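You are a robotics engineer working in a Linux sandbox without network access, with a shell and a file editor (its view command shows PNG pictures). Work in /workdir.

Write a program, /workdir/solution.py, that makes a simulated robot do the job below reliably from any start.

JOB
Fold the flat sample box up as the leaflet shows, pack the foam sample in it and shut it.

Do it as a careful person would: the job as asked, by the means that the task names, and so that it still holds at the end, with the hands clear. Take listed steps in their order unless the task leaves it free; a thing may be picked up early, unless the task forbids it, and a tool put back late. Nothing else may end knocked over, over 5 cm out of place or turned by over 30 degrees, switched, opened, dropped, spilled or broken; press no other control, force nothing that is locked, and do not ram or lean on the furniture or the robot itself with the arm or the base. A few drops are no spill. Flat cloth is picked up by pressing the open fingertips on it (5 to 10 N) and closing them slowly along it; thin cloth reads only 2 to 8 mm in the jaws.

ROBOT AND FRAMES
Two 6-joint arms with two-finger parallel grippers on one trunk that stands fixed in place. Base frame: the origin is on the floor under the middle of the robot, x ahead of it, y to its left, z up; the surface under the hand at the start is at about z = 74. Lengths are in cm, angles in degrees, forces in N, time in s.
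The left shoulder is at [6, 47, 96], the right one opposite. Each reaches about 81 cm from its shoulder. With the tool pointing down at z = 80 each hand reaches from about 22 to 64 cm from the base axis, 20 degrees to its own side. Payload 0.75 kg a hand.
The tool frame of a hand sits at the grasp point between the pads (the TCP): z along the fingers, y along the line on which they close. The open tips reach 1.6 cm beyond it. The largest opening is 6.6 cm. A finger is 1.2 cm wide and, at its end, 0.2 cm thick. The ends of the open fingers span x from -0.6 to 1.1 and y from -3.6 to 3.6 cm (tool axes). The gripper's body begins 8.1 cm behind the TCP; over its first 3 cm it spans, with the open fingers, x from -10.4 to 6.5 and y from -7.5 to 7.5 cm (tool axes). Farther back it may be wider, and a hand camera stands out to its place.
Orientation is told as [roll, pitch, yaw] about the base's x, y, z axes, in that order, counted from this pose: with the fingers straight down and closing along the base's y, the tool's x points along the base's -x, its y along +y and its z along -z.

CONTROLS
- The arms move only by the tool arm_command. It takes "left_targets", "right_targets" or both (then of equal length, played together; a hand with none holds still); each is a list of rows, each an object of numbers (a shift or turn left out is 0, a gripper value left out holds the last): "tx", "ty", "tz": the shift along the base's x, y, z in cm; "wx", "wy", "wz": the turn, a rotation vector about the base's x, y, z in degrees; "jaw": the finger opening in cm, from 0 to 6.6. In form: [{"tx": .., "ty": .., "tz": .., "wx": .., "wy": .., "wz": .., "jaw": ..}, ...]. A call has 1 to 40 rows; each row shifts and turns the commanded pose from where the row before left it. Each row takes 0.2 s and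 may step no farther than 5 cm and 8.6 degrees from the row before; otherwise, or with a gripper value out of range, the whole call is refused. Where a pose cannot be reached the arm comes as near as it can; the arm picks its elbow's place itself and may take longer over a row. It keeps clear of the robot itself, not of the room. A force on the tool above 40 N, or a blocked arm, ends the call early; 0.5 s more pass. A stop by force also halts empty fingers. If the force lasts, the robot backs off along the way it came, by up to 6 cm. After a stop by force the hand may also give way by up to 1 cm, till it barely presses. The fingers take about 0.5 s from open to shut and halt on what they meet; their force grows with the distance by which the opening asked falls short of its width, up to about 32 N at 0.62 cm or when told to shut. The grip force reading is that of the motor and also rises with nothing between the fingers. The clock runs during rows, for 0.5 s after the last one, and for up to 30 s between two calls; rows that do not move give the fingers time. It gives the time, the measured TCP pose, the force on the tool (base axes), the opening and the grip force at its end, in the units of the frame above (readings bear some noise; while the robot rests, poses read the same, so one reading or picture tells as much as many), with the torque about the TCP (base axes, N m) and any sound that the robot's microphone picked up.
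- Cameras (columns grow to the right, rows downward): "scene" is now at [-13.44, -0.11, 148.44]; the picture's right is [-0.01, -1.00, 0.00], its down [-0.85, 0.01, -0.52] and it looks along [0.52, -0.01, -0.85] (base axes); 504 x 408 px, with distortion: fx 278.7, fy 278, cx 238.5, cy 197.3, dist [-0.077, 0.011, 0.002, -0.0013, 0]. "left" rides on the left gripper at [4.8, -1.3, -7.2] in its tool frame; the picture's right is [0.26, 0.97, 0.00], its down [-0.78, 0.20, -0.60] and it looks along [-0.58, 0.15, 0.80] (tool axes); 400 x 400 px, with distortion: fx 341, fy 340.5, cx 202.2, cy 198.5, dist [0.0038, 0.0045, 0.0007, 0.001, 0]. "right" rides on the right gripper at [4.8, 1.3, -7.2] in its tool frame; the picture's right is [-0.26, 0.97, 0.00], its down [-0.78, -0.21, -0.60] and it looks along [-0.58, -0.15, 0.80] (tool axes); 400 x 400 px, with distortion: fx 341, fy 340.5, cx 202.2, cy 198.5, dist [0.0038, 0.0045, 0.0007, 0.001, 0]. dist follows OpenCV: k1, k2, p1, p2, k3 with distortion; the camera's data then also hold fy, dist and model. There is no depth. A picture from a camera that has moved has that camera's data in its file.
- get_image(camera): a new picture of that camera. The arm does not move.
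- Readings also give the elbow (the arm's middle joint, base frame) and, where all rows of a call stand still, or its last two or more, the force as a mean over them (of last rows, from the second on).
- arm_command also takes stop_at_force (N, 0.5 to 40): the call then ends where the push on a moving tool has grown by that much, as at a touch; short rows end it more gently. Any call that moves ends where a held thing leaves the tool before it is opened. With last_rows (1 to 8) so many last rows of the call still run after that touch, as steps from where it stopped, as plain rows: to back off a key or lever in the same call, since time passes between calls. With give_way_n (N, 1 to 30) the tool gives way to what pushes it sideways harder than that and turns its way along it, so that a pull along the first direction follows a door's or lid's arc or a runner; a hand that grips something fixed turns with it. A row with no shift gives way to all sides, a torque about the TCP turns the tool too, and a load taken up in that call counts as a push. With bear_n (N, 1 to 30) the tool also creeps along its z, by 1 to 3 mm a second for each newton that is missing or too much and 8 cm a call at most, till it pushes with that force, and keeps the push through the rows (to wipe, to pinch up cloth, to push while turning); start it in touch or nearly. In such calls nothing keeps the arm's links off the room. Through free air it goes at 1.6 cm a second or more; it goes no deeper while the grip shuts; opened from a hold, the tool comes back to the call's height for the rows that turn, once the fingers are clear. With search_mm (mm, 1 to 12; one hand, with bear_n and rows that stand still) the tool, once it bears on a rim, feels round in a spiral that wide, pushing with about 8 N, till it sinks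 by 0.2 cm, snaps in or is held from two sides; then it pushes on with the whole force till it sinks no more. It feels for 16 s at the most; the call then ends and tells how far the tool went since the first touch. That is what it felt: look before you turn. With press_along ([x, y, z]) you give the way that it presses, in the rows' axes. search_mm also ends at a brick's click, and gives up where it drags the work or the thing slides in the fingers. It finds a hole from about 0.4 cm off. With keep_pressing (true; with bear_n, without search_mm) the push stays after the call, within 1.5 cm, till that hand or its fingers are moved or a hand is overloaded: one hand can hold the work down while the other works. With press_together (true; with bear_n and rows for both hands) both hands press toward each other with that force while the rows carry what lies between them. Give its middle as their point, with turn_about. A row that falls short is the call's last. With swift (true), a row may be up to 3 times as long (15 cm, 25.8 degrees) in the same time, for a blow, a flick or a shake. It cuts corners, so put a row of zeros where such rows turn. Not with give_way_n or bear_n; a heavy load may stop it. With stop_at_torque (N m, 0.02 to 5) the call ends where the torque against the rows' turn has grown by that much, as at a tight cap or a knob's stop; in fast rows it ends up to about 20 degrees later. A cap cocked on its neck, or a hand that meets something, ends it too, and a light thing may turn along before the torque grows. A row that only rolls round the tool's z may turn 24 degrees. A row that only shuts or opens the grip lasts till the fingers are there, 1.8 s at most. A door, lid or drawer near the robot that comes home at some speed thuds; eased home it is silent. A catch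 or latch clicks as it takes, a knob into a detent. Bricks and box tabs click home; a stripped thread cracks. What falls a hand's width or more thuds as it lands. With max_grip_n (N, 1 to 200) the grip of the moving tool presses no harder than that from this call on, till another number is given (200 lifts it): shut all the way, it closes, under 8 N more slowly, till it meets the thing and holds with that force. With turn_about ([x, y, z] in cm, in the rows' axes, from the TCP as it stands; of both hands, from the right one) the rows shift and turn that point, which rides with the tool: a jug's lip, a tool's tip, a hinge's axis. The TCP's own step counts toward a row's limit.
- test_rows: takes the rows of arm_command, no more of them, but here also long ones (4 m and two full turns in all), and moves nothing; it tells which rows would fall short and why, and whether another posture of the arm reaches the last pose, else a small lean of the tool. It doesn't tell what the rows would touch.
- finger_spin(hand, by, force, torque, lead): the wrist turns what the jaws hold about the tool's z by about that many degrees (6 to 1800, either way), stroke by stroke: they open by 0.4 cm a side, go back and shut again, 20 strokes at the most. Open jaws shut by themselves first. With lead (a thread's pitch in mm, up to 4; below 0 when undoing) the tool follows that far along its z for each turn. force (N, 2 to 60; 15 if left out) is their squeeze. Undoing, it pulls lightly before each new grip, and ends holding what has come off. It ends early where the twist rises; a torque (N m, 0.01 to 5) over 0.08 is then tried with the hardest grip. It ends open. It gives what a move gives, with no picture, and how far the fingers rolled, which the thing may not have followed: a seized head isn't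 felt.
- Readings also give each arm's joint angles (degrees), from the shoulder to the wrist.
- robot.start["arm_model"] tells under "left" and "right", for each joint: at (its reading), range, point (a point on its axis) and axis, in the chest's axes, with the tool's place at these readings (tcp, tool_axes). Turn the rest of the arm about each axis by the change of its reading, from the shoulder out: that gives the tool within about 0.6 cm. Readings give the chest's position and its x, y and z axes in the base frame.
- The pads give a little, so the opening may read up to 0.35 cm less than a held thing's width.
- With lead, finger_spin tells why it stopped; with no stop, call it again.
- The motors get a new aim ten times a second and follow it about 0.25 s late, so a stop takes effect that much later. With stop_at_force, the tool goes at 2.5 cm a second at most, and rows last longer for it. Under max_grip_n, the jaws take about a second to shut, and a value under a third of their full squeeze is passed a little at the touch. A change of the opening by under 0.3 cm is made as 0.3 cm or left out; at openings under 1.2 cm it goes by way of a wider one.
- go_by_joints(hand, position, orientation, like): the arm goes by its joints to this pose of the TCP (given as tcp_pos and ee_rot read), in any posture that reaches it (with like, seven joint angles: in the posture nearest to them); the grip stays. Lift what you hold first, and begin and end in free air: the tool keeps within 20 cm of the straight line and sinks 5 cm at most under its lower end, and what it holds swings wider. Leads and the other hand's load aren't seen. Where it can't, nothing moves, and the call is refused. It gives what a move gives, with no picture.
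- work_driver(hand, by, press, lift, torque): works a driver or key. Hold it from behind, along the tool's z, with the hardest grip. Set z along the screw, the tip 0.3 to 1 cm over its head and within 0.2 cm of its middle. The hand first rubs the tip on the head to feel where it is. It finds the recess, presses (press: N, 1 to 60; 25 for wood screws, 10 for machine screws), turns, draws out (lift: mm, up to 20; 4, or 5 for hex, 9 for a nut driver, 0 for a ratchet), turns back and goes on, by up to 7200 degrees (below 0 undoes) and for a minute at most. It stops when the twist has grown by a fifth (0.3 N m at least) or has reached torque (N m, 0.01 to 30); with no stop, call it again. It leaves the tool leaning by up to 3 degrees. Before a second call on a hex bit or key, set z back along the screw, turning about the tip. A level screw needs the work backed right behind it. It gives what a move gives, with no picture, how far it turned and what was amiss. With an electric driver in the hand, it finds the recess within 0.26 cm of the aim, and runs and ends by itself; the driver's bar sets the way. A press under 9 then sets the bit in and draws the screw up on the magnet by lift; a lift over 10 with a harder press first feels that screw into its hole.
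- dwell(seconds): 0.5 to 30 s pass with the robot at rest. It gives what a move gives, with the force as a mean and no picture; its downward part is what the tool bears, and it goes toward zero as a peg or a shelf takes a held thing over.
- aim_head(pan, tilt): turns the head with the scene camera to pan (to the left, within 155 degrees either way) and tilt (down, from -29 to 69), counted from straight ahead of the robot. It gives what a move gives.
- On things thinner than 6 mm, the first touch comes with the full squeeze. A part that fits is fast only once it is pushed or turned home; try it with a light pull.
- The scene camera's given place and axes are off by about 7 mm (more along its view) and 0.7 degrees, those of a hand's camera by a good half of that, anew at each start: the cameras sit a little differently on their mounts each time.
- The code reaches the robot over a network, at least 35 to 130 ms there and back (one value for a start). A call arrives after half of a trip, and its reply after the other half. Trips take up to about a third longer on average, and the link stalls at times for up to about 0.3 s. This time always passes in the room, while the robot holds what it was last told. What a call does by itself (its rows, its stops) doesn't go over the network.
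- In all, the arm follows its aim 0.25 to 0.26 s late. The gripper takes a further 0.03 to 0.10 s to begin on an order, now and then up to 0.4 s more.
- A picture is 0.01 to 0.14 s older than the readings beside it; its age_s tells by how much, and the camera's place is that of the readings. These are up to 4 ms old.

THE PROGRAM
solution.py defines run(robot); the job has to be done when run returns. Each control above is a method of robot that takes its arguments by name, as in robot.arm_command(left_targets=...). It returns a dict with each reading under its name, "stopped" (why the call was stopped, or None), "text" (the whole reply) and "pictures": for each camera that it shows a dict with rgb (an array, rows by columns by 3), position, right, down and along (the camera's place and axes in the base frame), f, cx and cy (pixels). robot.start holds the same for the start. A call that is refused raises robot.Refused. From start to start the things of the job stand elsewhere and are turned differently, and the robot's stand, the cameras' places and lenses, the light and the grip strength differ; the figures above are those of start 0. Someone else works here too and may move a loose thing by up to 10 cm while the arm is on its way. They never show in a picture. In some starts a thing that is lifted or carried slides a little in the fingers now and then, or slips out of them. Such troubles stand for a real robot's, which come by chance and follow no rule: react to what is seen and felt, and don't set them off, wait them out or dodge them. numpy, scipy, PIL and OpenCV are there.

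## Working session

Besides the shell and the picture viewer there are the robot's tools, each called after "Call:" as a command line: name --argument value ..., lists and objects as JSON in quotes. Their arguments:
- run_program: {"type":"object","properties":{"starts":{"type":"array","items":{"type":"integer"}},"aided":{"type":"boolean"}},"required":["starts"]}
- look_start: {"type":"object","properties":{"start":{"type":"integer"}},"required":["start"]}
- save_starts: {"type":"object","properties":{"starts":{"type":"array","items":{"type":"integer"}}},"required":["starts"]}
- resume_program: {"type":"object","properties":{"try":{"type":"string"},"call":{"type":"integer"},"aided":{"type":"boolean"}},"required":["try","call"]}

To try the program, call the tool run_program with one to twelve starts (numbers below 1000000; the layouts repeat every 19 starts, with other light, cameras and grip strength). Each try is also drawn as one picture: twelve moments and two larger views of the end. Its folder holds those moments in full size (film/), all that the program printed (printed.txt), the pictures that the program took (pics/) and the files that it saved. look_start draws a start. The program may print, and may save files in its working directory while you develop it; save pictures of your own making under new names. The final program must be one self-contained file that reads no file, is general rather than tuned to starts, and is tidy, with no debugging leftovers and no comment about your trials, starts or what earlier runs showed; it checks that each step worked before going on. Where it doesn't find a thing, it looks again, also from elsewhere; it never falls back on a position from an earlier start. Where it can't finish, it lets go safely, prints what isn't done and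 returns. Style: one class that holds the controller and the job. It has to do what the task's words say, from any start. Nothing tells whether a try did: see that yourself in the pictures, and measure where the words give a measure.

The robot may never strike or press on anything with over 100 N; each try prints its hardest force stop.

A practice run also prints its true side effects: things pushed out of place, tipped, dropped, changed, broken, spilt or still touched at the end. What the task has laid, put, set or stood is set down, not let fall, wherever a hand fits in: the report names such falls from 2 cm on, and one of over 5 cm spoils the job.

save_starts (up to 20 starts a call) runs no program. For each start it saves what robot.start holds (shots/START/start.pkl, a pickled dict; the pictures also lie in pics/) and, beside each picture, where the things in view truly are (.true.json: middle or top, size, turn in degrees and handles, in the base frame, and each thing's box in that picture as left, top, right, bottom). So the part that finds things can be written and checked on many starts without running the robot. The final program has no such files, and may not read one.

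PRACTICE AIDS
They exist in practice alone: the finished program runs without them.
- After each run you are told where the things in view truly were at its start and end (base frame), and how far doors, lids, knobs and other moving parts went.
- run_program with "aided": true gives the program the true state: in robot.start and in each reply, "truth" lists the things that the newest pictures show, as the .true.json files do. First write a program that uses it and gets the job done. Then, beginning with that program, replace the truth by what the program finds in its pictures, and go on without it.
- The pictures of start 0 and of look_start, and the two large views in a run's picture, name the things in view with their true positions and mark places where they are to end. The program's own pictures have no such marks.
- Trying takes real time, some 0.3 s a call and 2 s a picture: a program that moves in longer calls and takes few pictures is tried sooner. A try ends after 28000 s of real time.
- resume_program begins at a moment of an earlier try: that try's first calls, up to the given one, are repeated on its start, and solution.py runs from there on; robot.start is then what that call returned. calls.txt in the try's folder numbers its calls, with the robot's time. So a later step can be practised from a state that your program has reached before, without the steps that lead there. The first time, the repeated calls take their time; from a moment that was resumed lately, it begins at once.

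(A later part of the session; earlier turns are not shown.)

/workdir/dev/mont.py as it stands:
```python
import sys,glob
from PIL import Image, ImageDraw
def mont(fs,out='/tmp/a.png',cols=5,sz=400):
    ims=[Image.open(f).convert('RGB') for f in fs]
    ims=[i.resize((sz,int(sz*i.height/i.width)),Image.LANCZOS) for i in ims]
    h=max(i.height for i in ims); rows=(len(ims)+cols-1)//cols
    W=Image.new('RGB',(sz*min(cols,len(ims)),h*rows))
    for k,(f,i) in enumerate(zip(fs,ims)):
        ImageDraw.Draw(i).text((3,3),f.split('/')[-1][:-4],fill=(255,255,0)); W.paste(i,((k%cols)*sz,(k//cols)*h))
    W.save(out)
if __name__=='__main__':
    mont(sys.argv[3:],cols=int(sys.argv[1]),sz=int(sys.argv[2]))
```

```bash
    def lift_off(self, h, by=7):
        """Lets go and draws the hand straight up."""
        self.pressing.pop(h, None)
        T, jaw = self.fk(h, self.goal[h]), max(self.jaw[h], 3)
        self.move(h, [(T, jaw), (pose((0, 0, by)) @ T, jaw)], 2.5, max_grip_n=200)

    def go_home(self, *hands):
        for h in hands or HANDS:
            if np.abs(self.goal[h] - self.home(h)).max() > 5:
                self.travel(h, self.home(h))

    def pry(self, h, name, along, enough):
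        """Lifts a panel that lies on the table by pressing a fingertip on its edge, until it stays ajar."""
        for bite, aside in itertools.islice(itertools.cycle(zip((0.9, 0.75, 1.1), (0, 1.2, -1.2))), 9):
            if self.fold[name] >= enough:
                break
            way = self.prying_way(name, along + aside, bite)
            self.go(h, way[1:2])
            self.settle(h)
            self.pressing[h] = 0.4
            self.go(h, way[2:4], 0.5)
            del self.pressing[h]
            self.go(h, way[4:-1], 0.19)
            self.go(h, way[-1:])
            self.fold[name] = 8
            self.look({name: (0, 40)}, h)
        if self.fold[name] < enough:
            raise Stuck(f'the {name} wall does not come up')

    def roll(self, h, name, over, seconds):
        """Bends an ear or a wing over so far that it springs back to stand square."""
        start = self.fold[name]
        clear = self.rolling_way(name, [start], 3.5, -7 if 'wing' in name else -3)
        self.approach(h, clear + self.rolling_way(name, np.linspace(start, over, 8)))
        self.go(h, self.rolling_way(name, [start], 3.5))
        self.settle(h)
        self.go(h, self.rolling_way(name, [start]))
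        self.go(h, self.rolling_way(name, np.linspace(start, over, 16)))
        self.dwell(seconds)
        self.fold[name] = 0.55 * over
        self.go(h, self.rolling_way(name, np.linspace(over, 90, 7)) + self.rolling_way(name, [90], 2.7)
                + self.rolling_way(name, [90], 2.7, -7 if 'wing' in name else -3))

    # ------------------------------------------------------------------ making room

    def rate(self, place, tasks, shape):
        """How much room the box's shape and these tasks (hand, way, the other hand's ways) have at this place."""
        box = level(place)
        points = carry(box, shape)
        raised = points[:, 2] > TABLE + 4
        worst = min(self.leaflet_gap(points).min() + 1, (points[raised, 0] - PLATFORM[0]).min(initial=99) + 1,
                    self.on_table(carry(box, np.c_[PANELS['floor'][3], [0] * 4])).min(), AMPLE)
        for h, way, then in tasks:
            worst = min(worst, self.merit(h, way, box, then, other=False))
        return worst

    def best_place(self, tasks, seeds, turning=True):
        """The place near one of these seeds that suits the tasks best, for how far off it is; and its rating."""
        here, shape = place_of(self.box), self.edge_points(np.eye(4), self.fold)[0][::3]
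        free = 3 if turning else 2

        def score(x):
            place = np.r_[x, here[free:]]
            return self.rate(place, tasks, shape) - 0.015 * np.linalg.norm((place - here) * (1, 1, 0.4))

        seed = max((np.array(seed, float)[:free] for seed in seeds), key=score)
        value, x = climb(score, seed, (2.5, 5, 8)[:free], 3)
        return np.r_[x, here[free:]], value

    def arrange(self, options):
        """Brings the box where one of these options (key: tasks) has room, clears the foam away and gives its key."""
        for _ in range(5):
            here, shape = place_of(self.box), self.edge_points(np.eye(4), self.fold)[0][::3]
            ratings = {key: self.rate(here, tasks, shape) for key, tasks in options.items()}
            key, place = max(ratings, key=ratings.get), here
            if ratings[key] < ENOUGH:
                turning = bool(self.standing_walls())
                seeds = [here, *itertools.product((30, 34, 38), (2, 10), (-3, 12, 30) if turning else here[2:])]
                starts = {k: max((self.rate(seed, tasks, shape), i) for i, seed in enumerate(seeds))
                          for k, tasks in options.items()}
                found = {k: self.best_place(options[k], [seeds[starts[k][1]]], turning)
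                         for k in sorted(starts, key=starts.get)[-3:]}
                best = max(found, key=lambda k: found[k][1])
                if found[best][1] > ratings[key] + 0.4:
                    key, place = best, found[best][0]
            if self.foam is not None and self.foam_gap(self.foam, self.zone(place, options[key])) < 1:
                self.park_foam(np.r_[self.zone(place, options[key]), self.later_zone()])
            elif place is not here:
                self.drag(place)
            elif ratings[key] > 0.3:
                return key
            else:
                break
        raise Stuck('there is no room to work')

    def standing_walls(self):
        return [wall for wall in ('far side', 'near side', 'front') if self.fold[wall] > 72]

    def drag(self, place):
        """Slides the box to or toward this place: by a wall that stands, or else by pressing on it."""
        here, back = place_of(self.box), inverse(self.box)
        grips = [(h, self.pinching_way(h, wall, along)) for h in HANDS for wall in self.standing_walls()
                 for along in (0, 4 * SIGN[h]) if wall != 'front' or h == 'right']
        grips = grips or [(h, self.holding_way(h, (0, y))) for h in HANDS for y in (7, 0)]
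        for share in (1, 0.7, 0.4):
            stations = [back @ level(here + f * share * (place - here)) for f in (0.25, 0.5, 0.75, 1)]
            ways = [(h, way + [(B @ way[-1][0], 0 if len(way) == 2 else OPEN) for B in stations]
                     + within(stations[-1], way[:1])) for h, way in grips]
            merits = [self.merit(h, way) for h, way in ways]
            if max(merits) > 1.5:
                break
        h, way = ways[int(np.argmax(merits))]
        (self.pinch if self.standing_walls() else self.hold)(h, way)
        self.go(h, way[-5:-1], 1)
        self.box = self.box @ stations[-1]
        self.lift_off(h)
        self.go_home()
        self.take_stock()

    def zone(self, place, tasks):
        """Discs (x, y, radius) that the box sweeps on its way to this place and the hands in these tasks."""
        here, shape = place_of(self.box), self.edge_points(np.eye(4), self.fold)[0][::3]
        discs = [np.c_[carry(level(here + f * (place - here)), shape)[:, :2], np.zeros(len(shape))]
                 for f in np.linspace(0, 1, 7)]
        for h, way, then in tasks:
            for hand, each in [(h, way)] + [(OTHER[h], theirs) for theirs in then]:
                self.merit(hand, each, level(place), other=False)
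                centres, radii = self.balls(hand, self.joints(hand, each, level(place)), OPEN)
                radii = np.broadcast_to(radii, centres.shape[:2])
                low = centres[..., 2] - radii < TABLE + FOAM[2] + 1
                discs.append(np.c_[centres[low][:, :2], radii[low]])
        return np.concatenate(discs)

    @staticmethod
    def foam_gap(foam, discs):
        local = (discs[:, :2] - foam[:2, 3]) @ foam[:2, :2]
        return (np.linalg.norm(np.maximum(np.abs(local) - np.divide(FOAM[:2], 2), 0), axis=1) - discs[:, 2]).min()

    def later_zone(self):
        """The zone that the front wall will take up where it is best folded."""
        tasks = self.front_tasks()
        return self.zone(self.best_place(tasks, [(36, 3, -3), (36, 10, 15)])[0], tasks)

    def park_foam(self, zone):
        """Sets the foam down where it is out of this zone."""
        corners, spots = np.c_[rectangle(FOAM[0], FOAM[1] + 3), [0] * 4], []
        for place in itertools.product(range(26, 66, 3), range(-50, 20, 3), range(0, 360, 45)):
            foam = level(place)
            room = min(self.on_table(carry(foam, corners)).min() + 2, self.leaflet_gap(carry(foam, corners)).min())
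            if room > 2:
                spots.append((min(room, self.foam_gap(foam, zone), 4) - 0.02 * np.linalg.norm(foam[:3] - self.foam[:3]), place))
        self.carry_foam([level(place) for room, place in sorted(spots, reverse=True) if room > 0.5], 0)

    def carry_foam(self, targets, floor):
        """Picks the foam up and sets it down, at this height, at the first of these poses that a hand can reach."""
        down = self.foam_way((8, 0.6))
        for target, h in itertools.product(targets, HANDS[::-1]):
            shift = inverse(self.foam) @ target @ pose((0, 0, floor))
            if self.merit(h, down + within(shift, down), self.foam) > 2:
                break
        else:
            raise Stuck('no hand can carry the foam')
        self.travel(h, self.joints(h, down[:1], self.foam)[0], OPEN)
        seen = self.fit_foam(self.snap(h), self.foam) if self.foam_stayed() else None
        if seen is None:
            raise Stuck('the foam is not where it was')
        self.foam = seen @ pose(turn=(0, 0, 180 * ((inverse(self.foam) @ seen)[0, 0] < 0)))
        self.go(h, self.foam_way([4.2]), frame=self.foam)
        self.settle(h)
        self.go(h, down[1:], 1, self.foam)
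        self.go(h, self.foam_way([0.6], 0), frame=self.foam, max_grip_n=4)
        self.dwell(1.5)
        if self.reading[f'{h}_opening'] < 2.5:
            raise Stuck('the jaws missed the foam')
        start, self.foam = self.foam, None
        self.carrying.add(h)
        height = 0.6 + self.clearance(start, target)
        self.go(h, self.foam_way([height], 0), frame=start)
        ends = [self.joints(h, self.foam_way([height]), frame)[0] for frame in (start, target)]
        turn = (ends[1] - ends[0])[5] * -SIGN[h] * -1 + (ends[1] - ends[0])[0] * -SIGN[h]
        for f in np.linspace(0, 1, 4)[1:]:
            there = level(place_of(start) + f * np.r_[(target - start)[:2, 3], turn])
            self.go(h, self.foam_way([height], 0), 2.5, there)
        self.go(h, self.foam_way([0.6 + floor], 0), frame=target)
        self.settle(h)
        self.carrying.clear()
        self.go(h, self.foam_way([0.6 + floor]), frame=target, max_grip_n=200)
        self.go(h, self.foam_way([9]), frame=target)
        self.foam = target
        self.go_home()
        self.take_stock()

    def clearance(self, start, target):
        """How high the foam has to be lifted to pass over the box between these poses."""
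        points = self.edge_points(self.box, self.fold)[0]
        path = np.linspace(start[:2, 3], target[:2, 3], 20)
        near = np.linalg.norm(points[:, None, :2] - path, axis=-1).min(1) < 8
        return points[near, 2].max(initial=TABLE) - TABLE + 1.5

    def foam_stayed(self):
        """Looks whether the foam is still there; a hand that hides it leaves the answer to its own camera."""
        seen = self.find_foam(self.snap('scene'))
        return seen is None or np.linalg.norm((seen - self.foam)[:3, 3]) < 2
E
cat > src/e_job.py <<'E'

    # ------------------------------------------------------------------ the job

    def search(self, find):
        """Gives what a finder makes of the scene view, with the head turned elsewhere if need be."""
        for pan, tilt in ((0, 56), (0, 56), (-25, 56), (25, 56), (0, 42)):
            self.aim_head(pan, tilt)
            found = find(self.snap('scene'))
            if found is not None:
                break
        self.aim_head(0, 56)
        return found

    def aim_head(self, pan, tilt):
        if self.head != (pan, tilt):
            self.head = pan, tilt
            self.note(self.robot.aim_head(pan=pan, tilt=tilt))

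    def take_stock(self, free=None):
        """Looks, with the hands out of the way, at the box and the foam."""
        view = self.look(free)
        self.foam = self.find_foam(view)
        if self.foam is None and not self.packed:
            self.foam = self.search(self.find_foam)

    def get_ready(self):
        """Finds everything and learns, from the flat card, how the hands and cameras truly stand."""
        for h in HANDS:
            self.play(h, [(p, OPEN) for p in self.sweep([self.goal[h], self.home(h)])])
        self.box = None
        self.box = self.search(self.find_box)
        if self.box is None:
            raise Stuck('the flat box is not to be seen')
        view, place = self.snap('scene'), 1 + max((s[1] for s in self.sightings), default=0)
        if not self.add_sighting(view, place):
            raise Stuck('the flat box is not seen well')
        self.calibrate()
        for h in HANDS:
            if sum(s[0]['name'] == h for s in self.sightings) >= 5:
                continue
            self.table, self.leaflet = self.find_table(view)
            self.take_stock()
            before, known = place_of(self.box), len(self.sightings)
            self.survey(h, place, 7)
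            self.go_home()
            self.refine([view], {}, 0.7, [])
            before = place_of(self.box)
            self.look()
            if np.abs((place_of(self.box) - before) / (0.4, 0.4, 1.5)).max() > 1:
                del self.sightings[known:]
                raise Stuck('the box has moved')
            if len(self.sightings) < known + 3:
                raise Stuck(f'the {h} hand does not see the box well')
        self.table, self.leaflet = self.find_table(view)

    def raise_sides(self):
        while True:
            self.take_stock({name: (0, 110) for name in SIDES})
            left = [name for name in SIDES if self.fold[name] < 78]
            if not left:
                return
            options = {}
            for name, h, along, spot in itertools.product(left, HANDS, (4.5, 0), (5, 12)):
                way = self.prying_way(name, SIGN[h] * along)[::3] + self.sweeping_way(h, name, SIGN[h] * along, (60, 90, 125, 160))
                options[name, h, SIGN[h] * along, spot] = [(OTHER[h], self.holding_way(OTHER[h], (0, -SIGN[h] * spot)), [way])]
            key = self.arrange(options)
            self.hold(*options[key][0])
            self.raise_side(*key[:3], options[key][0][2][0])
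            self.lift_off(OTHER[key[1]])
            self.go_home(key[1], OTHER[key[1]])

    def raise_side(self, name, h, along, whole_way):
        self.approach(h, whole_way)
        self.look()
        self.pry(h, name, along, 8)
        start, length = self.fold[name], WIDTH[name]
        frame = self.crease(name, along)
        self.go(h, within(frame, [self.chisel(length + 0.8, max(0.1, length * sin(start) - 1.1))]))
        self.go(h, self.sweeping_way(h, name, along, [*np.linspace(start, 90, 6), 110, 130, 145, 160]), 0.8)
        self.dwell(4)
        self.fold[name] = 86
        back = self.sweeping_way(h, name, along, (145, 130, 110, 80, 60))
        self.go(h, back + [(pose((0, 0, 4.5)) @ back[-1][0], OPEN)])
        self.look({name: (0, 110)})
        if self.fold[name] < 40:
            raise Stuck(f'the {name} slipped from the finger')

    def ear_tasks(self, pair):
        h = 'left' if pair == 'back' else 'right'
        ways = [self.rolling_way(f'{end} {pair} ear', [0], 3.5, -3) + self.rolling_way(f'{end} {pair} ear', range(0, 161, 32))
                for end in ('near', 'far')]
        return [(OTHER[h], self.holding_way(OTHER[h], (0, -4 if pair == 'back' else 1)), ways)]

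    def fold_ears(self):
        for pair in ('back', 'front'):
            free = {f'{end} {pair} ear': (-10, 110) for end in ('near', 'far')}
            self.take_stock(free)
            if min(self.fold[name] for name in free) > 70:
                continue
            tasks = self.ear_tasks(pair)
            self.arrange({pair: tasks})
            holder = tasks[0][0]
            self.hold(*tasks[0])
            for name in free:
                if self.fold[name] <= 70:
                    self.look()
                    self.roll(OTHER[holder], name, 158, 2)
            self.go_home(OTHER[holder])
            self.lift_off(holder)
            self.go_home()
            self.look(free)
            if min(self.fold[name] for name in free) <= 70:
                raise Stuck(f'a {pair} ear is not in')

    def front_tasks(self):
        tuck = self.tucking_way()
        return [('left', self.holding_way('left', (0, 1)), [self.prying_way('inner', 0)[::3], self.lifting_way()[::2] + tuck[::2]]),
                ('right', tuck[::4], [self.latching_way()])]

    def fold_front(self):
        free = {'front': (0, 100), 'inner': (0, 130)}
        self.take_stock(free)
        if self.fold['front'] > 75:
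            return
        tasks = self.front_tasks()
        self.arrange({'front': tasks})
        self.hold(*tasks[0])
        if self.fold['front'] < 25:
            if self.fold['inner'] < 12:
                self.approach('right', self.prying_way('inner', 0))
                self.look()
                self.pry('right', 'inner', 0, 12)
                self.go('right', self.prying_way('inner', 0)[:1])
            way = self.lifting_way()
            self.approach('right', way + self.tucking_way())
            self.go('right', way[1:2])
            self.settle('right')
            self.go('right', way[2:], 0.7)
            self.fold.update(front=43, inner=20)
            self.look(free)
            if self.fold['front'] < 25:
                raise Stuck('the front wall did not come up')
        else:
            self.approach('right', self.lifting_way()[-1:] + self.tucking_way())
        self.tuck_inner_wall()
        self.latch()
        self.go_home()
        self.look({'front': (30, 100), 'inner': (60, 100)})
        if self.fold['front'] < 75:
            self.fold.update(top=12, inner=70)
            raise Stuck('the tabs did not click home')
        self.fold.update(front=90, top=90, inner=90)

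    def tuck_inner_wall(self):
        way = self.tucking_way()
        self.go('right', way[:1])
        self.go('right', way[1:9], 0.7)
        self.fold.update(front=51, top=8, inner=70)
        self.pressing['right'] = 0
        for step in way[9:]:
            self.go('right', [step], 0.7, max_grip_n=7)
        self.go('right', [(way[-1][0], 0)], max_grip_n=12)
        self.lift_off('left')
        if self.reading['right_opening'] > 1.2:
            self.dwell(1.5)
        if not 0.3 < self.reading['right_opening'] < 1.2:
            raise Stuck('the inner wall did not go down')

    def latch(self):
        """The left hand presses on the wall's top while the right hand's jaws draw the inner wall down into its slots."""
        held, self.clicks = self.box, 0
        self.fold.update(front=90, top=55, inner=125)
        self.look()
        way = self.latching_way()
        self.approach('left', way)
        self.go('left', way[1:2])
        self.settle('left')
        for self.pressing['left'] in (0.5, 2.5, 4):
            self.go('left', way[2:], 0.5)
        for z in (1.9, 1.3, 0.7, 0.1, -0.5):
            if self.clicks < 2:
                self.go('right', self.pinching_way('right', 'front', PINCH, [z], 0), 0.3, held)
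        self.fold.update(top=90, inner=90)
        self.lift_off('left')
        self.go('right', self.pinching_way('right', 'front', PINCH, [1.6], 3), max_grip_n=200)
        self.lift_off('right')

    def lid_tasks(self):
        folds = {'back': 24, 'lid': -3}
        wings = [self.rolling_way(name, [0], 3.5, -7, folds) + self.rolling_way(name, range(0, 171, 34), folds=folds)
                 for name in WINGS]
        flap = self.flap_way([(22, 0, a) for a in (0, 60, 124)], 0, 2.2) + self.flap_way([(22, 0, 70)], 3, 8)
        return [('right', self.pinching_way('right', 'front', 0), [self.raising_way(), *wings, flap])]

    def prepare_lid(self):
        """Bends the back wall up, then the lid's wings and its flap in."""
        free = {'back': (0, 70), 'lid': (-15, 30), 'flap': (-30, 100), **{name: (0, 110) for name in WINGS}}
        self.take_stock(free)
        tasks = self.lid_tasks()
        self.arrange({'lid': tasks})
        self.pinch(*tasks[0])
        if self.fold['back'] + self.fold['lid'] < 12:
            self.raise_back()
            self.look(free)
            if self.fold['back'] + self.fold['lid'] < 12:
                raise Stuck('the back wall did not come up')
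        for name in WINGS:
            for over in (168, 172, 175):
                if self.fold[name] + 2.5 * np.sign(PANELS[name][1][0]) < 86:
                    self.roll('left', name, over, 4)
                    self.look(free)
            if self.fold[name] < 78:
                raise Stuck(f'the {name} does not stand')
        if self.fold['flap'] < 52:
            self.bend_flap()
            self.look(free)
        self.go_home('left')
        self.lift_off('right')
        self.go_home()
        if self.fold['flap'] < 52:
            raise Stuck('the flap is not bent in')

    def raise_back(self):
        """The right hand tips the tray, so that the left can get under the flap and take the lid up by it."""
        way, grip = self.raising_way(), self.pinching_way('right', 'front', 0, [2.3], 0)
        self.approach('left', way)
        self.go('left', way[1:2])
        self.settle('left')
        self.go('right', within(pose((0, -9.1, 0), (15, 0, 0)) @ pose((0, 9.1, 0)), grip))
        self.go('left', way[2:3])
        self.go('right', grip)
        self.go('left', way[3:4])
        self.go('left', way[4:5])
        self.go('left', way[5:-2])
        self.dwell(2)
        self.fold.update(back=23, lid=3, flap=3)
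        self.go('left', way[-2:] + self.flap_way([(55, 3, 5)], 4) + self.flap_way([(55, 3, 5)], 4, 8))

    def bend_flap(self):
        back, lid, flap = (self.fold[name] for name in ('back', 'lid', 'flap'))
        start, turn = [(back, lid, flap + 10)], [(back + lid, 0, a) for a in (40, 70, 100, 124) if a > flap + 20]
        self.approach('left', self.flap_way(start, 4, 8) + self.flap_way(start + turn, 0, 2.2))
        self.go('left', self.flap_way(start, 4, 2.2))
        self.settle('left')
        self.go('left', self.flap_way(start, 0, 2.2))
        self.go('left', self.flap_way(turn, 0, 2.2))
        self.dwell(2)
        self.fold['flap'] = 67
        end = [(back + lid, 0, 70)]
        self.go('left', self.flap_way([(back + lid, 0, 100)] + end, 0, 2.2) + self.flap_way(end, 3, 2.2)
                + self.flap_way(end, 3, 8))

    def foam_is_in(self):
        """Whether the foam lies on the floor, clear of where the wings and the flap come down."""
        corners = np.c_[rectangle(*FOAM[:2]), [0] * 4]
        return self.foam is not None and (np.abs(carry(inverse(self.box) @ self.foam, corners))[:, :2] < (8.3, 6)).all()

    def pack_foam(self):
        self.take_stock({'back': (0, 70), 'lid': (-15, 30)})
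        if self.foam is None:
            raise Stuck('the foam is not to be seen')
        if not self.foam_is_in():
            self.carry_foam([self.box @ pose((0, 0.3, 0), (0, 0, yaw)) for yaw in (0, 180, 90, 270)], CARD)
        if not self.foam_is_in():
            raise Stuck('the foam does not lie in the box')
        self.packed = True

    def shut_lid(self):
        free = {'back': (0, 100), 'lid': (-15, 100)}
        self.look(free)
        self.foam = None
        if self.is_shut():
            return
        press = self.holding_way('right', (0, -8.3), 5.26, 45)
        way = self.closing_way(self.fold['back'], self.fold['lid'])
        nudge = self.nudging_way([(-9, 7), (-12, 8.5), (-7.4, 8.5), (-7.5, 7), (-12, 7)])
        home = self.pushing_way([(90, 74, 11, 0), (90, 79, 11, 0), (90, 84, 12, 0), (90, 91, 12, 0)])
        self.arrange({'shut': [('right', press + nudge[:3], [way + home])]})
        self.approach('right', press + nudge[:3], then=[way + home])
        self.hold('right', press + nudge[:3], [way + home])
        self.approach('left', way + home)
        self.go('left', way[1:-4])
        self.go('left', way[-4:-2], 1)
        self.fold.update(back=90, lid=57)
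        self.look(free)
        if self.fold['back'] < 80 or self.fold['lid'] < 47:
            raise Stuck('the wings do not go in')
        self.go('left', way[-2:], 1)
        del self.pressing['right']
        self.go('right', nudge[:2])
        self.go('right', nudge[2:3], 0.7)
        self.go('left', home[:1], 1)
        self.go('right', nudge[3:4], 0.7)
        self.go('left', home[1:2], 1)
        self.go('right', nudge[4:], 0.7)
        self.go('left', home[2:], 1)
        self.fold.update(back=90, lid=90, flap=90)
        self.lift_off('left')
        self.lift_off('right', 4)
        self.go_home()
        self.look(free)
        if not self.is_shut():
            raise Stuck('the lid does not stay shut')

    def is_shut(self):
        return self.fold['back'] > 80 and self.fold['back'] + self.fold['lid'] > 174

    def let_go(self):
        """Opens both hands and draws them back, each first along its own fingers."""
        self.carrying.clear()
        for h in sorted(HANDS, key=lambda h: h in self.pressing):
            self.pressing.pop(h, None)
            for rise in (0, 3):
                try:
                    T, jaw = self.tool(h), min(OPEN, max(self.reading[f'{h}_opening'] + 1.5, 3))
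                    if T[2, 3] < TABLE + 25:
                        self.move(h, [(T, jaw), (pose((0, 0, 1.5 + rise)) @ T @ pose((0, 0, rise - 6)), jaw)], max_grip_n=200)
                    self.go_home(h)
                    break
                except Stuck:
                    continue

    def run(self):
        steps = [('finding the things', self.get_ready), ('raising the sides', self.raise_sides),
                 ('folding the ears in', self.fold_ears), ('folding the front wall', self.fold_front),
                 ('bending the back wall, wings and flap', self.prepare_lid), ('packing the foam', self.pack_foam),
                 ('shutting the lid', self.shut_lid)]
        for i, (name, step) in enumerate(steps):
            for _ in range(5):
                try:
                    step()
                    break
                except Stuck as trouble:
                    print(f'While {name}: {trouble}.')
                    self.let_go()
            else:
                print('Not done: ' + ', '.join(name for name, _ in steps[i:]) + '.')
                return
        print('The box is folded, packed and shut.')
E
cat > src/z_run.py <<'E'


def run(robot):
    BoxPacker(robot).run()
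E
python3 - <<'E'
s=open('/workdir/src/a_head.py').read()
s=s.replace("NAMES = list(PANELS)\n","""NAMES = list(PANELS)
SIDES, WINGS = ('far side', 'near side'), ('far wing', 'near wing')
WIDTH = {'far side': 5.16, 'near side': 5.16, 'inner': 5.05}
# Where along the front wall the right hand works on it.
PINCH = 4.5
# Room (cm, or thirds of a joint's degrees) with which the box is left where it is, and beyond which more is no better.
ENOUGH, AMPLE = 2.0, 3.5
""")
s=s.replace("def rectangle(",'''def heading(a):
    """The direction at this angle in a crease's frame."""
    return np.array([cos(a), 0, sin(a)])


def within(frame, way):
    return [(frame @ T, jaw) for T, jaw in way]


def rectangle(''')
s=s.replace("        self.reading = robot.start\n","        self.head, self.clicks, self.packed = None, 0, False\n        self.reading = robot.start\n")
open('/workdir/src/a_head.py','w').write(s)
s=open('/workdir/src/b_arm.py').read()
s=s.replace("""        if self.leaflet is not None:
            u, v, w = carry(inverse(self.leaflet), centres).transpose(2, 0, 1)
            ahead = -u * cos(15) + w * sin(15)
            gaps.append(np.linalg.norm(np.maximum([ahead, np.abs(v) - 21, w - 27], 0), axis=0) - radii)
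""","""        gaps.append(self.leaflet_gap(centres) - radii)
        if not transit:
            gaps.append(self.on_table(centres[:, :2][z[:, :2] < TABLE + 0.8]) + 1)
""")
s=s.replace("    def standing_points(self):",'''    def leaflet_gap(self, points):
        """How far these points are from the leaflet, which leans back on its stand."""
        if self.leaflet is None:
            return np.full(np.shape(points)[:-1], 99.0)
        u, v, w = np.moveaxis(carry(inverse(self.leaflet), points), -1, 0)
        beyond = np.array([w * sin(15) - u * cos(15), np.abs(v) - LEAFLET[0] / 2, w - LEAFLET[1]])
        return np.linalg.norm(np.maximum(beyond, 0), axis=0) + np.minimum(beyond.max(0), 0)

    def standing_points(self):''')
s=s.replace("""                reply = self.robot.arm_command(**{f'{h}_targets': rows[i:i + 40]}, **options)
""","""                try:
                    reply = self.robot.arm_command(**{f'{h}_targets': rows[i:i + 40]}, **options)
                except self.robot.Refused as refusal:
                    self.restart_arm(h)
                    raise Stuck(f'a move was refused: {refusal}') from None
""")
s=s.replace("""        self.reading = reading
""","""        self.reading = reading
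        self.clicks += ' '.join(re.findall('heard: (.*)', reading['text'])).count('click')
""")
open('/workdir/src/b_arm.py','w').write(s)
E
tail -5 src/c_eye.py; grep -n "heard\|stopped in row\|short by" runs/0[2-5]*/texts.txt | cut -c1-330 | awk 'NR%4==0' | head -8
```

```text
None 2, 3]
            picks.append(choices[apart.argmax()])
        while picks:
            q = picks.pop(int(np.argmin(np.linalg.norm(np.array(picks) - self.goal[h], axis=1))))
            self.travel(h, q, OPEN)
            if self.add_sighting(self.snap(h), place):
                self.calibrate()


    # ------------------------------------------------------------------ handling

    def crease(self, name, along):
        """A frame on this panel's crease: x leads on from its parent, z is the way it folds."""
        parent, at, way, _ = PANELS[name]
            q = picks.pop(int(np.argmin(np.linalg.norm(np.array(picks) - self.goal[h], axis=1))))
            self.travel(h, q, OPEN)
            if self.add_sighting(self.snap(h), place):
                self.calibrate()

runs/028_start4/texts.txt:486:stopped in row 3 (right hand): the force on the tool passed its limit at 40 N (the readings are from after the stop); the commanded pose is now the measured one
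runs/032_start4/texts.txt:106:stopped in row 1 (right hand): the held thing left the tool; the commanded pose is now the measured one
runs/039_start4/texts.txt:117:left hand out of reach, approached as far as the arm can: row 32 (row 32: the arm would meet the other arm; short by 2.5 cm and 3.0 degrees)
runs/048_start4/texts.txt:285:stopped in row 1 (left hand): the force on the tool passed its limit at 44 N (the readings are from after the stop); the commanded pose is now the measured one
runs/059_start4/texts.txt:508:heard: click, click
```

```bash
cd /workdir; ls; ls src dev; wc -l src/*.py; cat mk.sh; cat dev/harness.py; cat o.sh v.sh
```

```text
__pycache__
dev
mk.sh
o.sh
pics
runs
shots
solution.py
src
start0
v.sh
dev:
ba.py
base.py
cal.py
e1.py
e2.py
e3.py
fing.py
flat.py
harness.py
kin.py
lay.py
lib.py
mont.py
off.py
pics.py
track.py
util.py
x1.py
x10.py
x11.py
x12.py
x13.py
x14.py
x2.py
x20.py
x3.py
x4.py
x5.py
x6.py
x7.py
x8.py
x9.py

src:
a_head.py
b_arm.py
c_eye.py
d_hand.py
e_job.py
z_run.py
  185 src/a_head.py
  255 src/b_arm.py
  454 src/c_eye.py
  411 src/d_hand.py
  339 src/e_job.py
    4 src/z_run.py
 1648 total
#!/bin/bash
# mk.sh experiment [checkpoint]
cd /workdir
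if [ -n "$2" ]; then R="'/workdir/runs/$2.pkl'"; else R=None; fi
(cat src/[a-y]_*.py; echo "RESUME=$R"; cat dev/harness.py dev/lib.py dev/$1.py) > solution.py
python3 -m py_compile solution.py

import pickle, time, traceback
np.set_printoptions(precision=2,suppress=True,linewidth=200)
class Tap:
    def __init__(s,r,own): s.r=r; s.own=own; s.start=r.start; s.Refused=r.Refused
    def __getattr__(s,n):
        def f(**k):
            o=getattr(s.r,n)(**k); s.own.got(o,n); return o
        return f
class Dev(BoxPacker):
    def __init__(s,robot):
        s.n=0; s.T={}; s.log=[]; s.out=open('out.txt','w'); s.clock=0; s.txt=open('texts.txt','w'); s.fresh=set()
        s.got(robot.start,'start'); s.n=0
        super().__init__(Tap(robot,s))
        if RESUME:
            s.__dict__.update(pickle.load(open(RESUME,'rb'))); s.pressing=dict(s.pressing or {})
    def got(s,o,n):
        print(s.n+1,n,o.get('text','').split('truth')[0][:1500],file=s.txt,flush=True)
        s.n+=1; s.clock=o.get('clock',s.clock)
        for t in o.get('truth',[]): s.T[t['name'].replace('flat sample box ','')]=t
        s.fresh={t['name'].replace('flat sample box ','') for t in o.get('truth',[])}
    def p(s,*a): print(*a,file=s.out,flush=True)
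    def snap(s,c):
        v=super().snap(c)
        s.log.append(dict(view=dict(v),n=s.n,eye=s.camera(v),truth=(s.true_box(),s.true_fold()) if s.T else None,box=s.box,fold=dict(s.fold),fresh=s.fresh,tag=getattr(s,'tag','')))
        return v
    def mark(s,name):
        d={k:v for k,v in s.__dict__.items() if k not in('robot','out','log','txt')}
        pickle.dump(d,open(f'ck_{name}.pkl','wb')); s.p(f'== {name} call {s.n} t={s.clock:.0f} cpu={time.process_time():.0f}')
    TN={'front':'front wall','top':'wall top','inner':'inner wall','back':'back wall','lid':'lid','flap':'lid flap'}
    for e,f in (('far','right'),('near','left')):
        TN.update({f'{e} side':f'{f} side',f'{e} front ear':f'{f} front ear',f'{e} back ear':f'{f} back ear',f'{e} wing':f'{f} lid wing'})
    def true_fold(s): return {n:float(s.T[s.TN[n]]['now']) if n in s.TN and s.TN[n] in s.T else 0.0 for n in NAMES}
    def true_box(s):
        ref={'front wall':(0,-9.05),'back wall':(0,8.85),'left side':(-9.62,-.115),'right side':(9.62,-.115)}
        k=[n for n in ref if n in s.T and n in s.fresh]
        if len(k)<2: return None
        A=np.array([ref[n] for n in k])@[1,1j]; P=np.array([s.T[n]['pivot'][:2] for n in k])@[1,1j]
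        z=((P-P.mean())*np.conj(A-A.mean())).sum(); z/=abs(z); c=P.mean()-z*A.mean()
        return getattr(s,'G',np.eye(4))@pose((c.real,c.imag,TABLE),(0,0,np.degrees(np.angle(z))))
    def cheat(s):
        b=s.true_box()
        if b is not None: s.box=b
        s.fold=s.true_fold()
    def brief(s,tag,*hands):
        b=s.true_box(); t=s.T.get('flat sample box',{})
        bb=b if b is not None else s.box
        s.p(f'{tag} #{s.n}',*[f"{h[0]}:{carry(inverse(bb)@s.tool(h),TIP)} miss{s.miss(h)} j{s.reading[h+'_opening']}/{s.reading[h+'_finger_force']}" for h in hands],
            'box',None if b is None else np.r_[b[:2,3],turn_of(b)[2]].round(1),*(['z',t.get('centre',[0,0,0])[2],'tilt',t.get('tilt')] if t.get('tilt') else []),
            ' '.join(f"{''.join(w[0] for w in k.split()) if ' ' in k else k}={v:.0f}" for k,v in s.true_fold().items() if abs(v)>.7))
def run(robot):
    d=Dev(robot)
    try: main(d)
    except Exception: d.p(traceback.format_exc()); print('EXC')
    finally:
        for l in d.log: l['view'].pop('redness',None)
        pickle.dump(d.log,open('log.pkl','wb')); d.p('end',d.n,d.clock)
#!/bin/bash
r=$(ls -d /workdir/runs/* | tail -1); echo $r; cat $r/out.txt | sed 's/ j6.[56][0-9]*\/[0-9.]*//g; s/  */ /g; s/\[ /[/g; s/ \]/]/g'; date +%H:%M
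#!/bin/bash
./o.sh | sed 's/front=[0-9]* top=[0-9]* inner=[0-9]* //; s/[fn]s=[0-9]* [fn]fe=[0-9]* //g'; python3 dev/mont.py ${1:-3} ${2:-400} $(ls -d runs/* | tail -1)/pics/*.png
```

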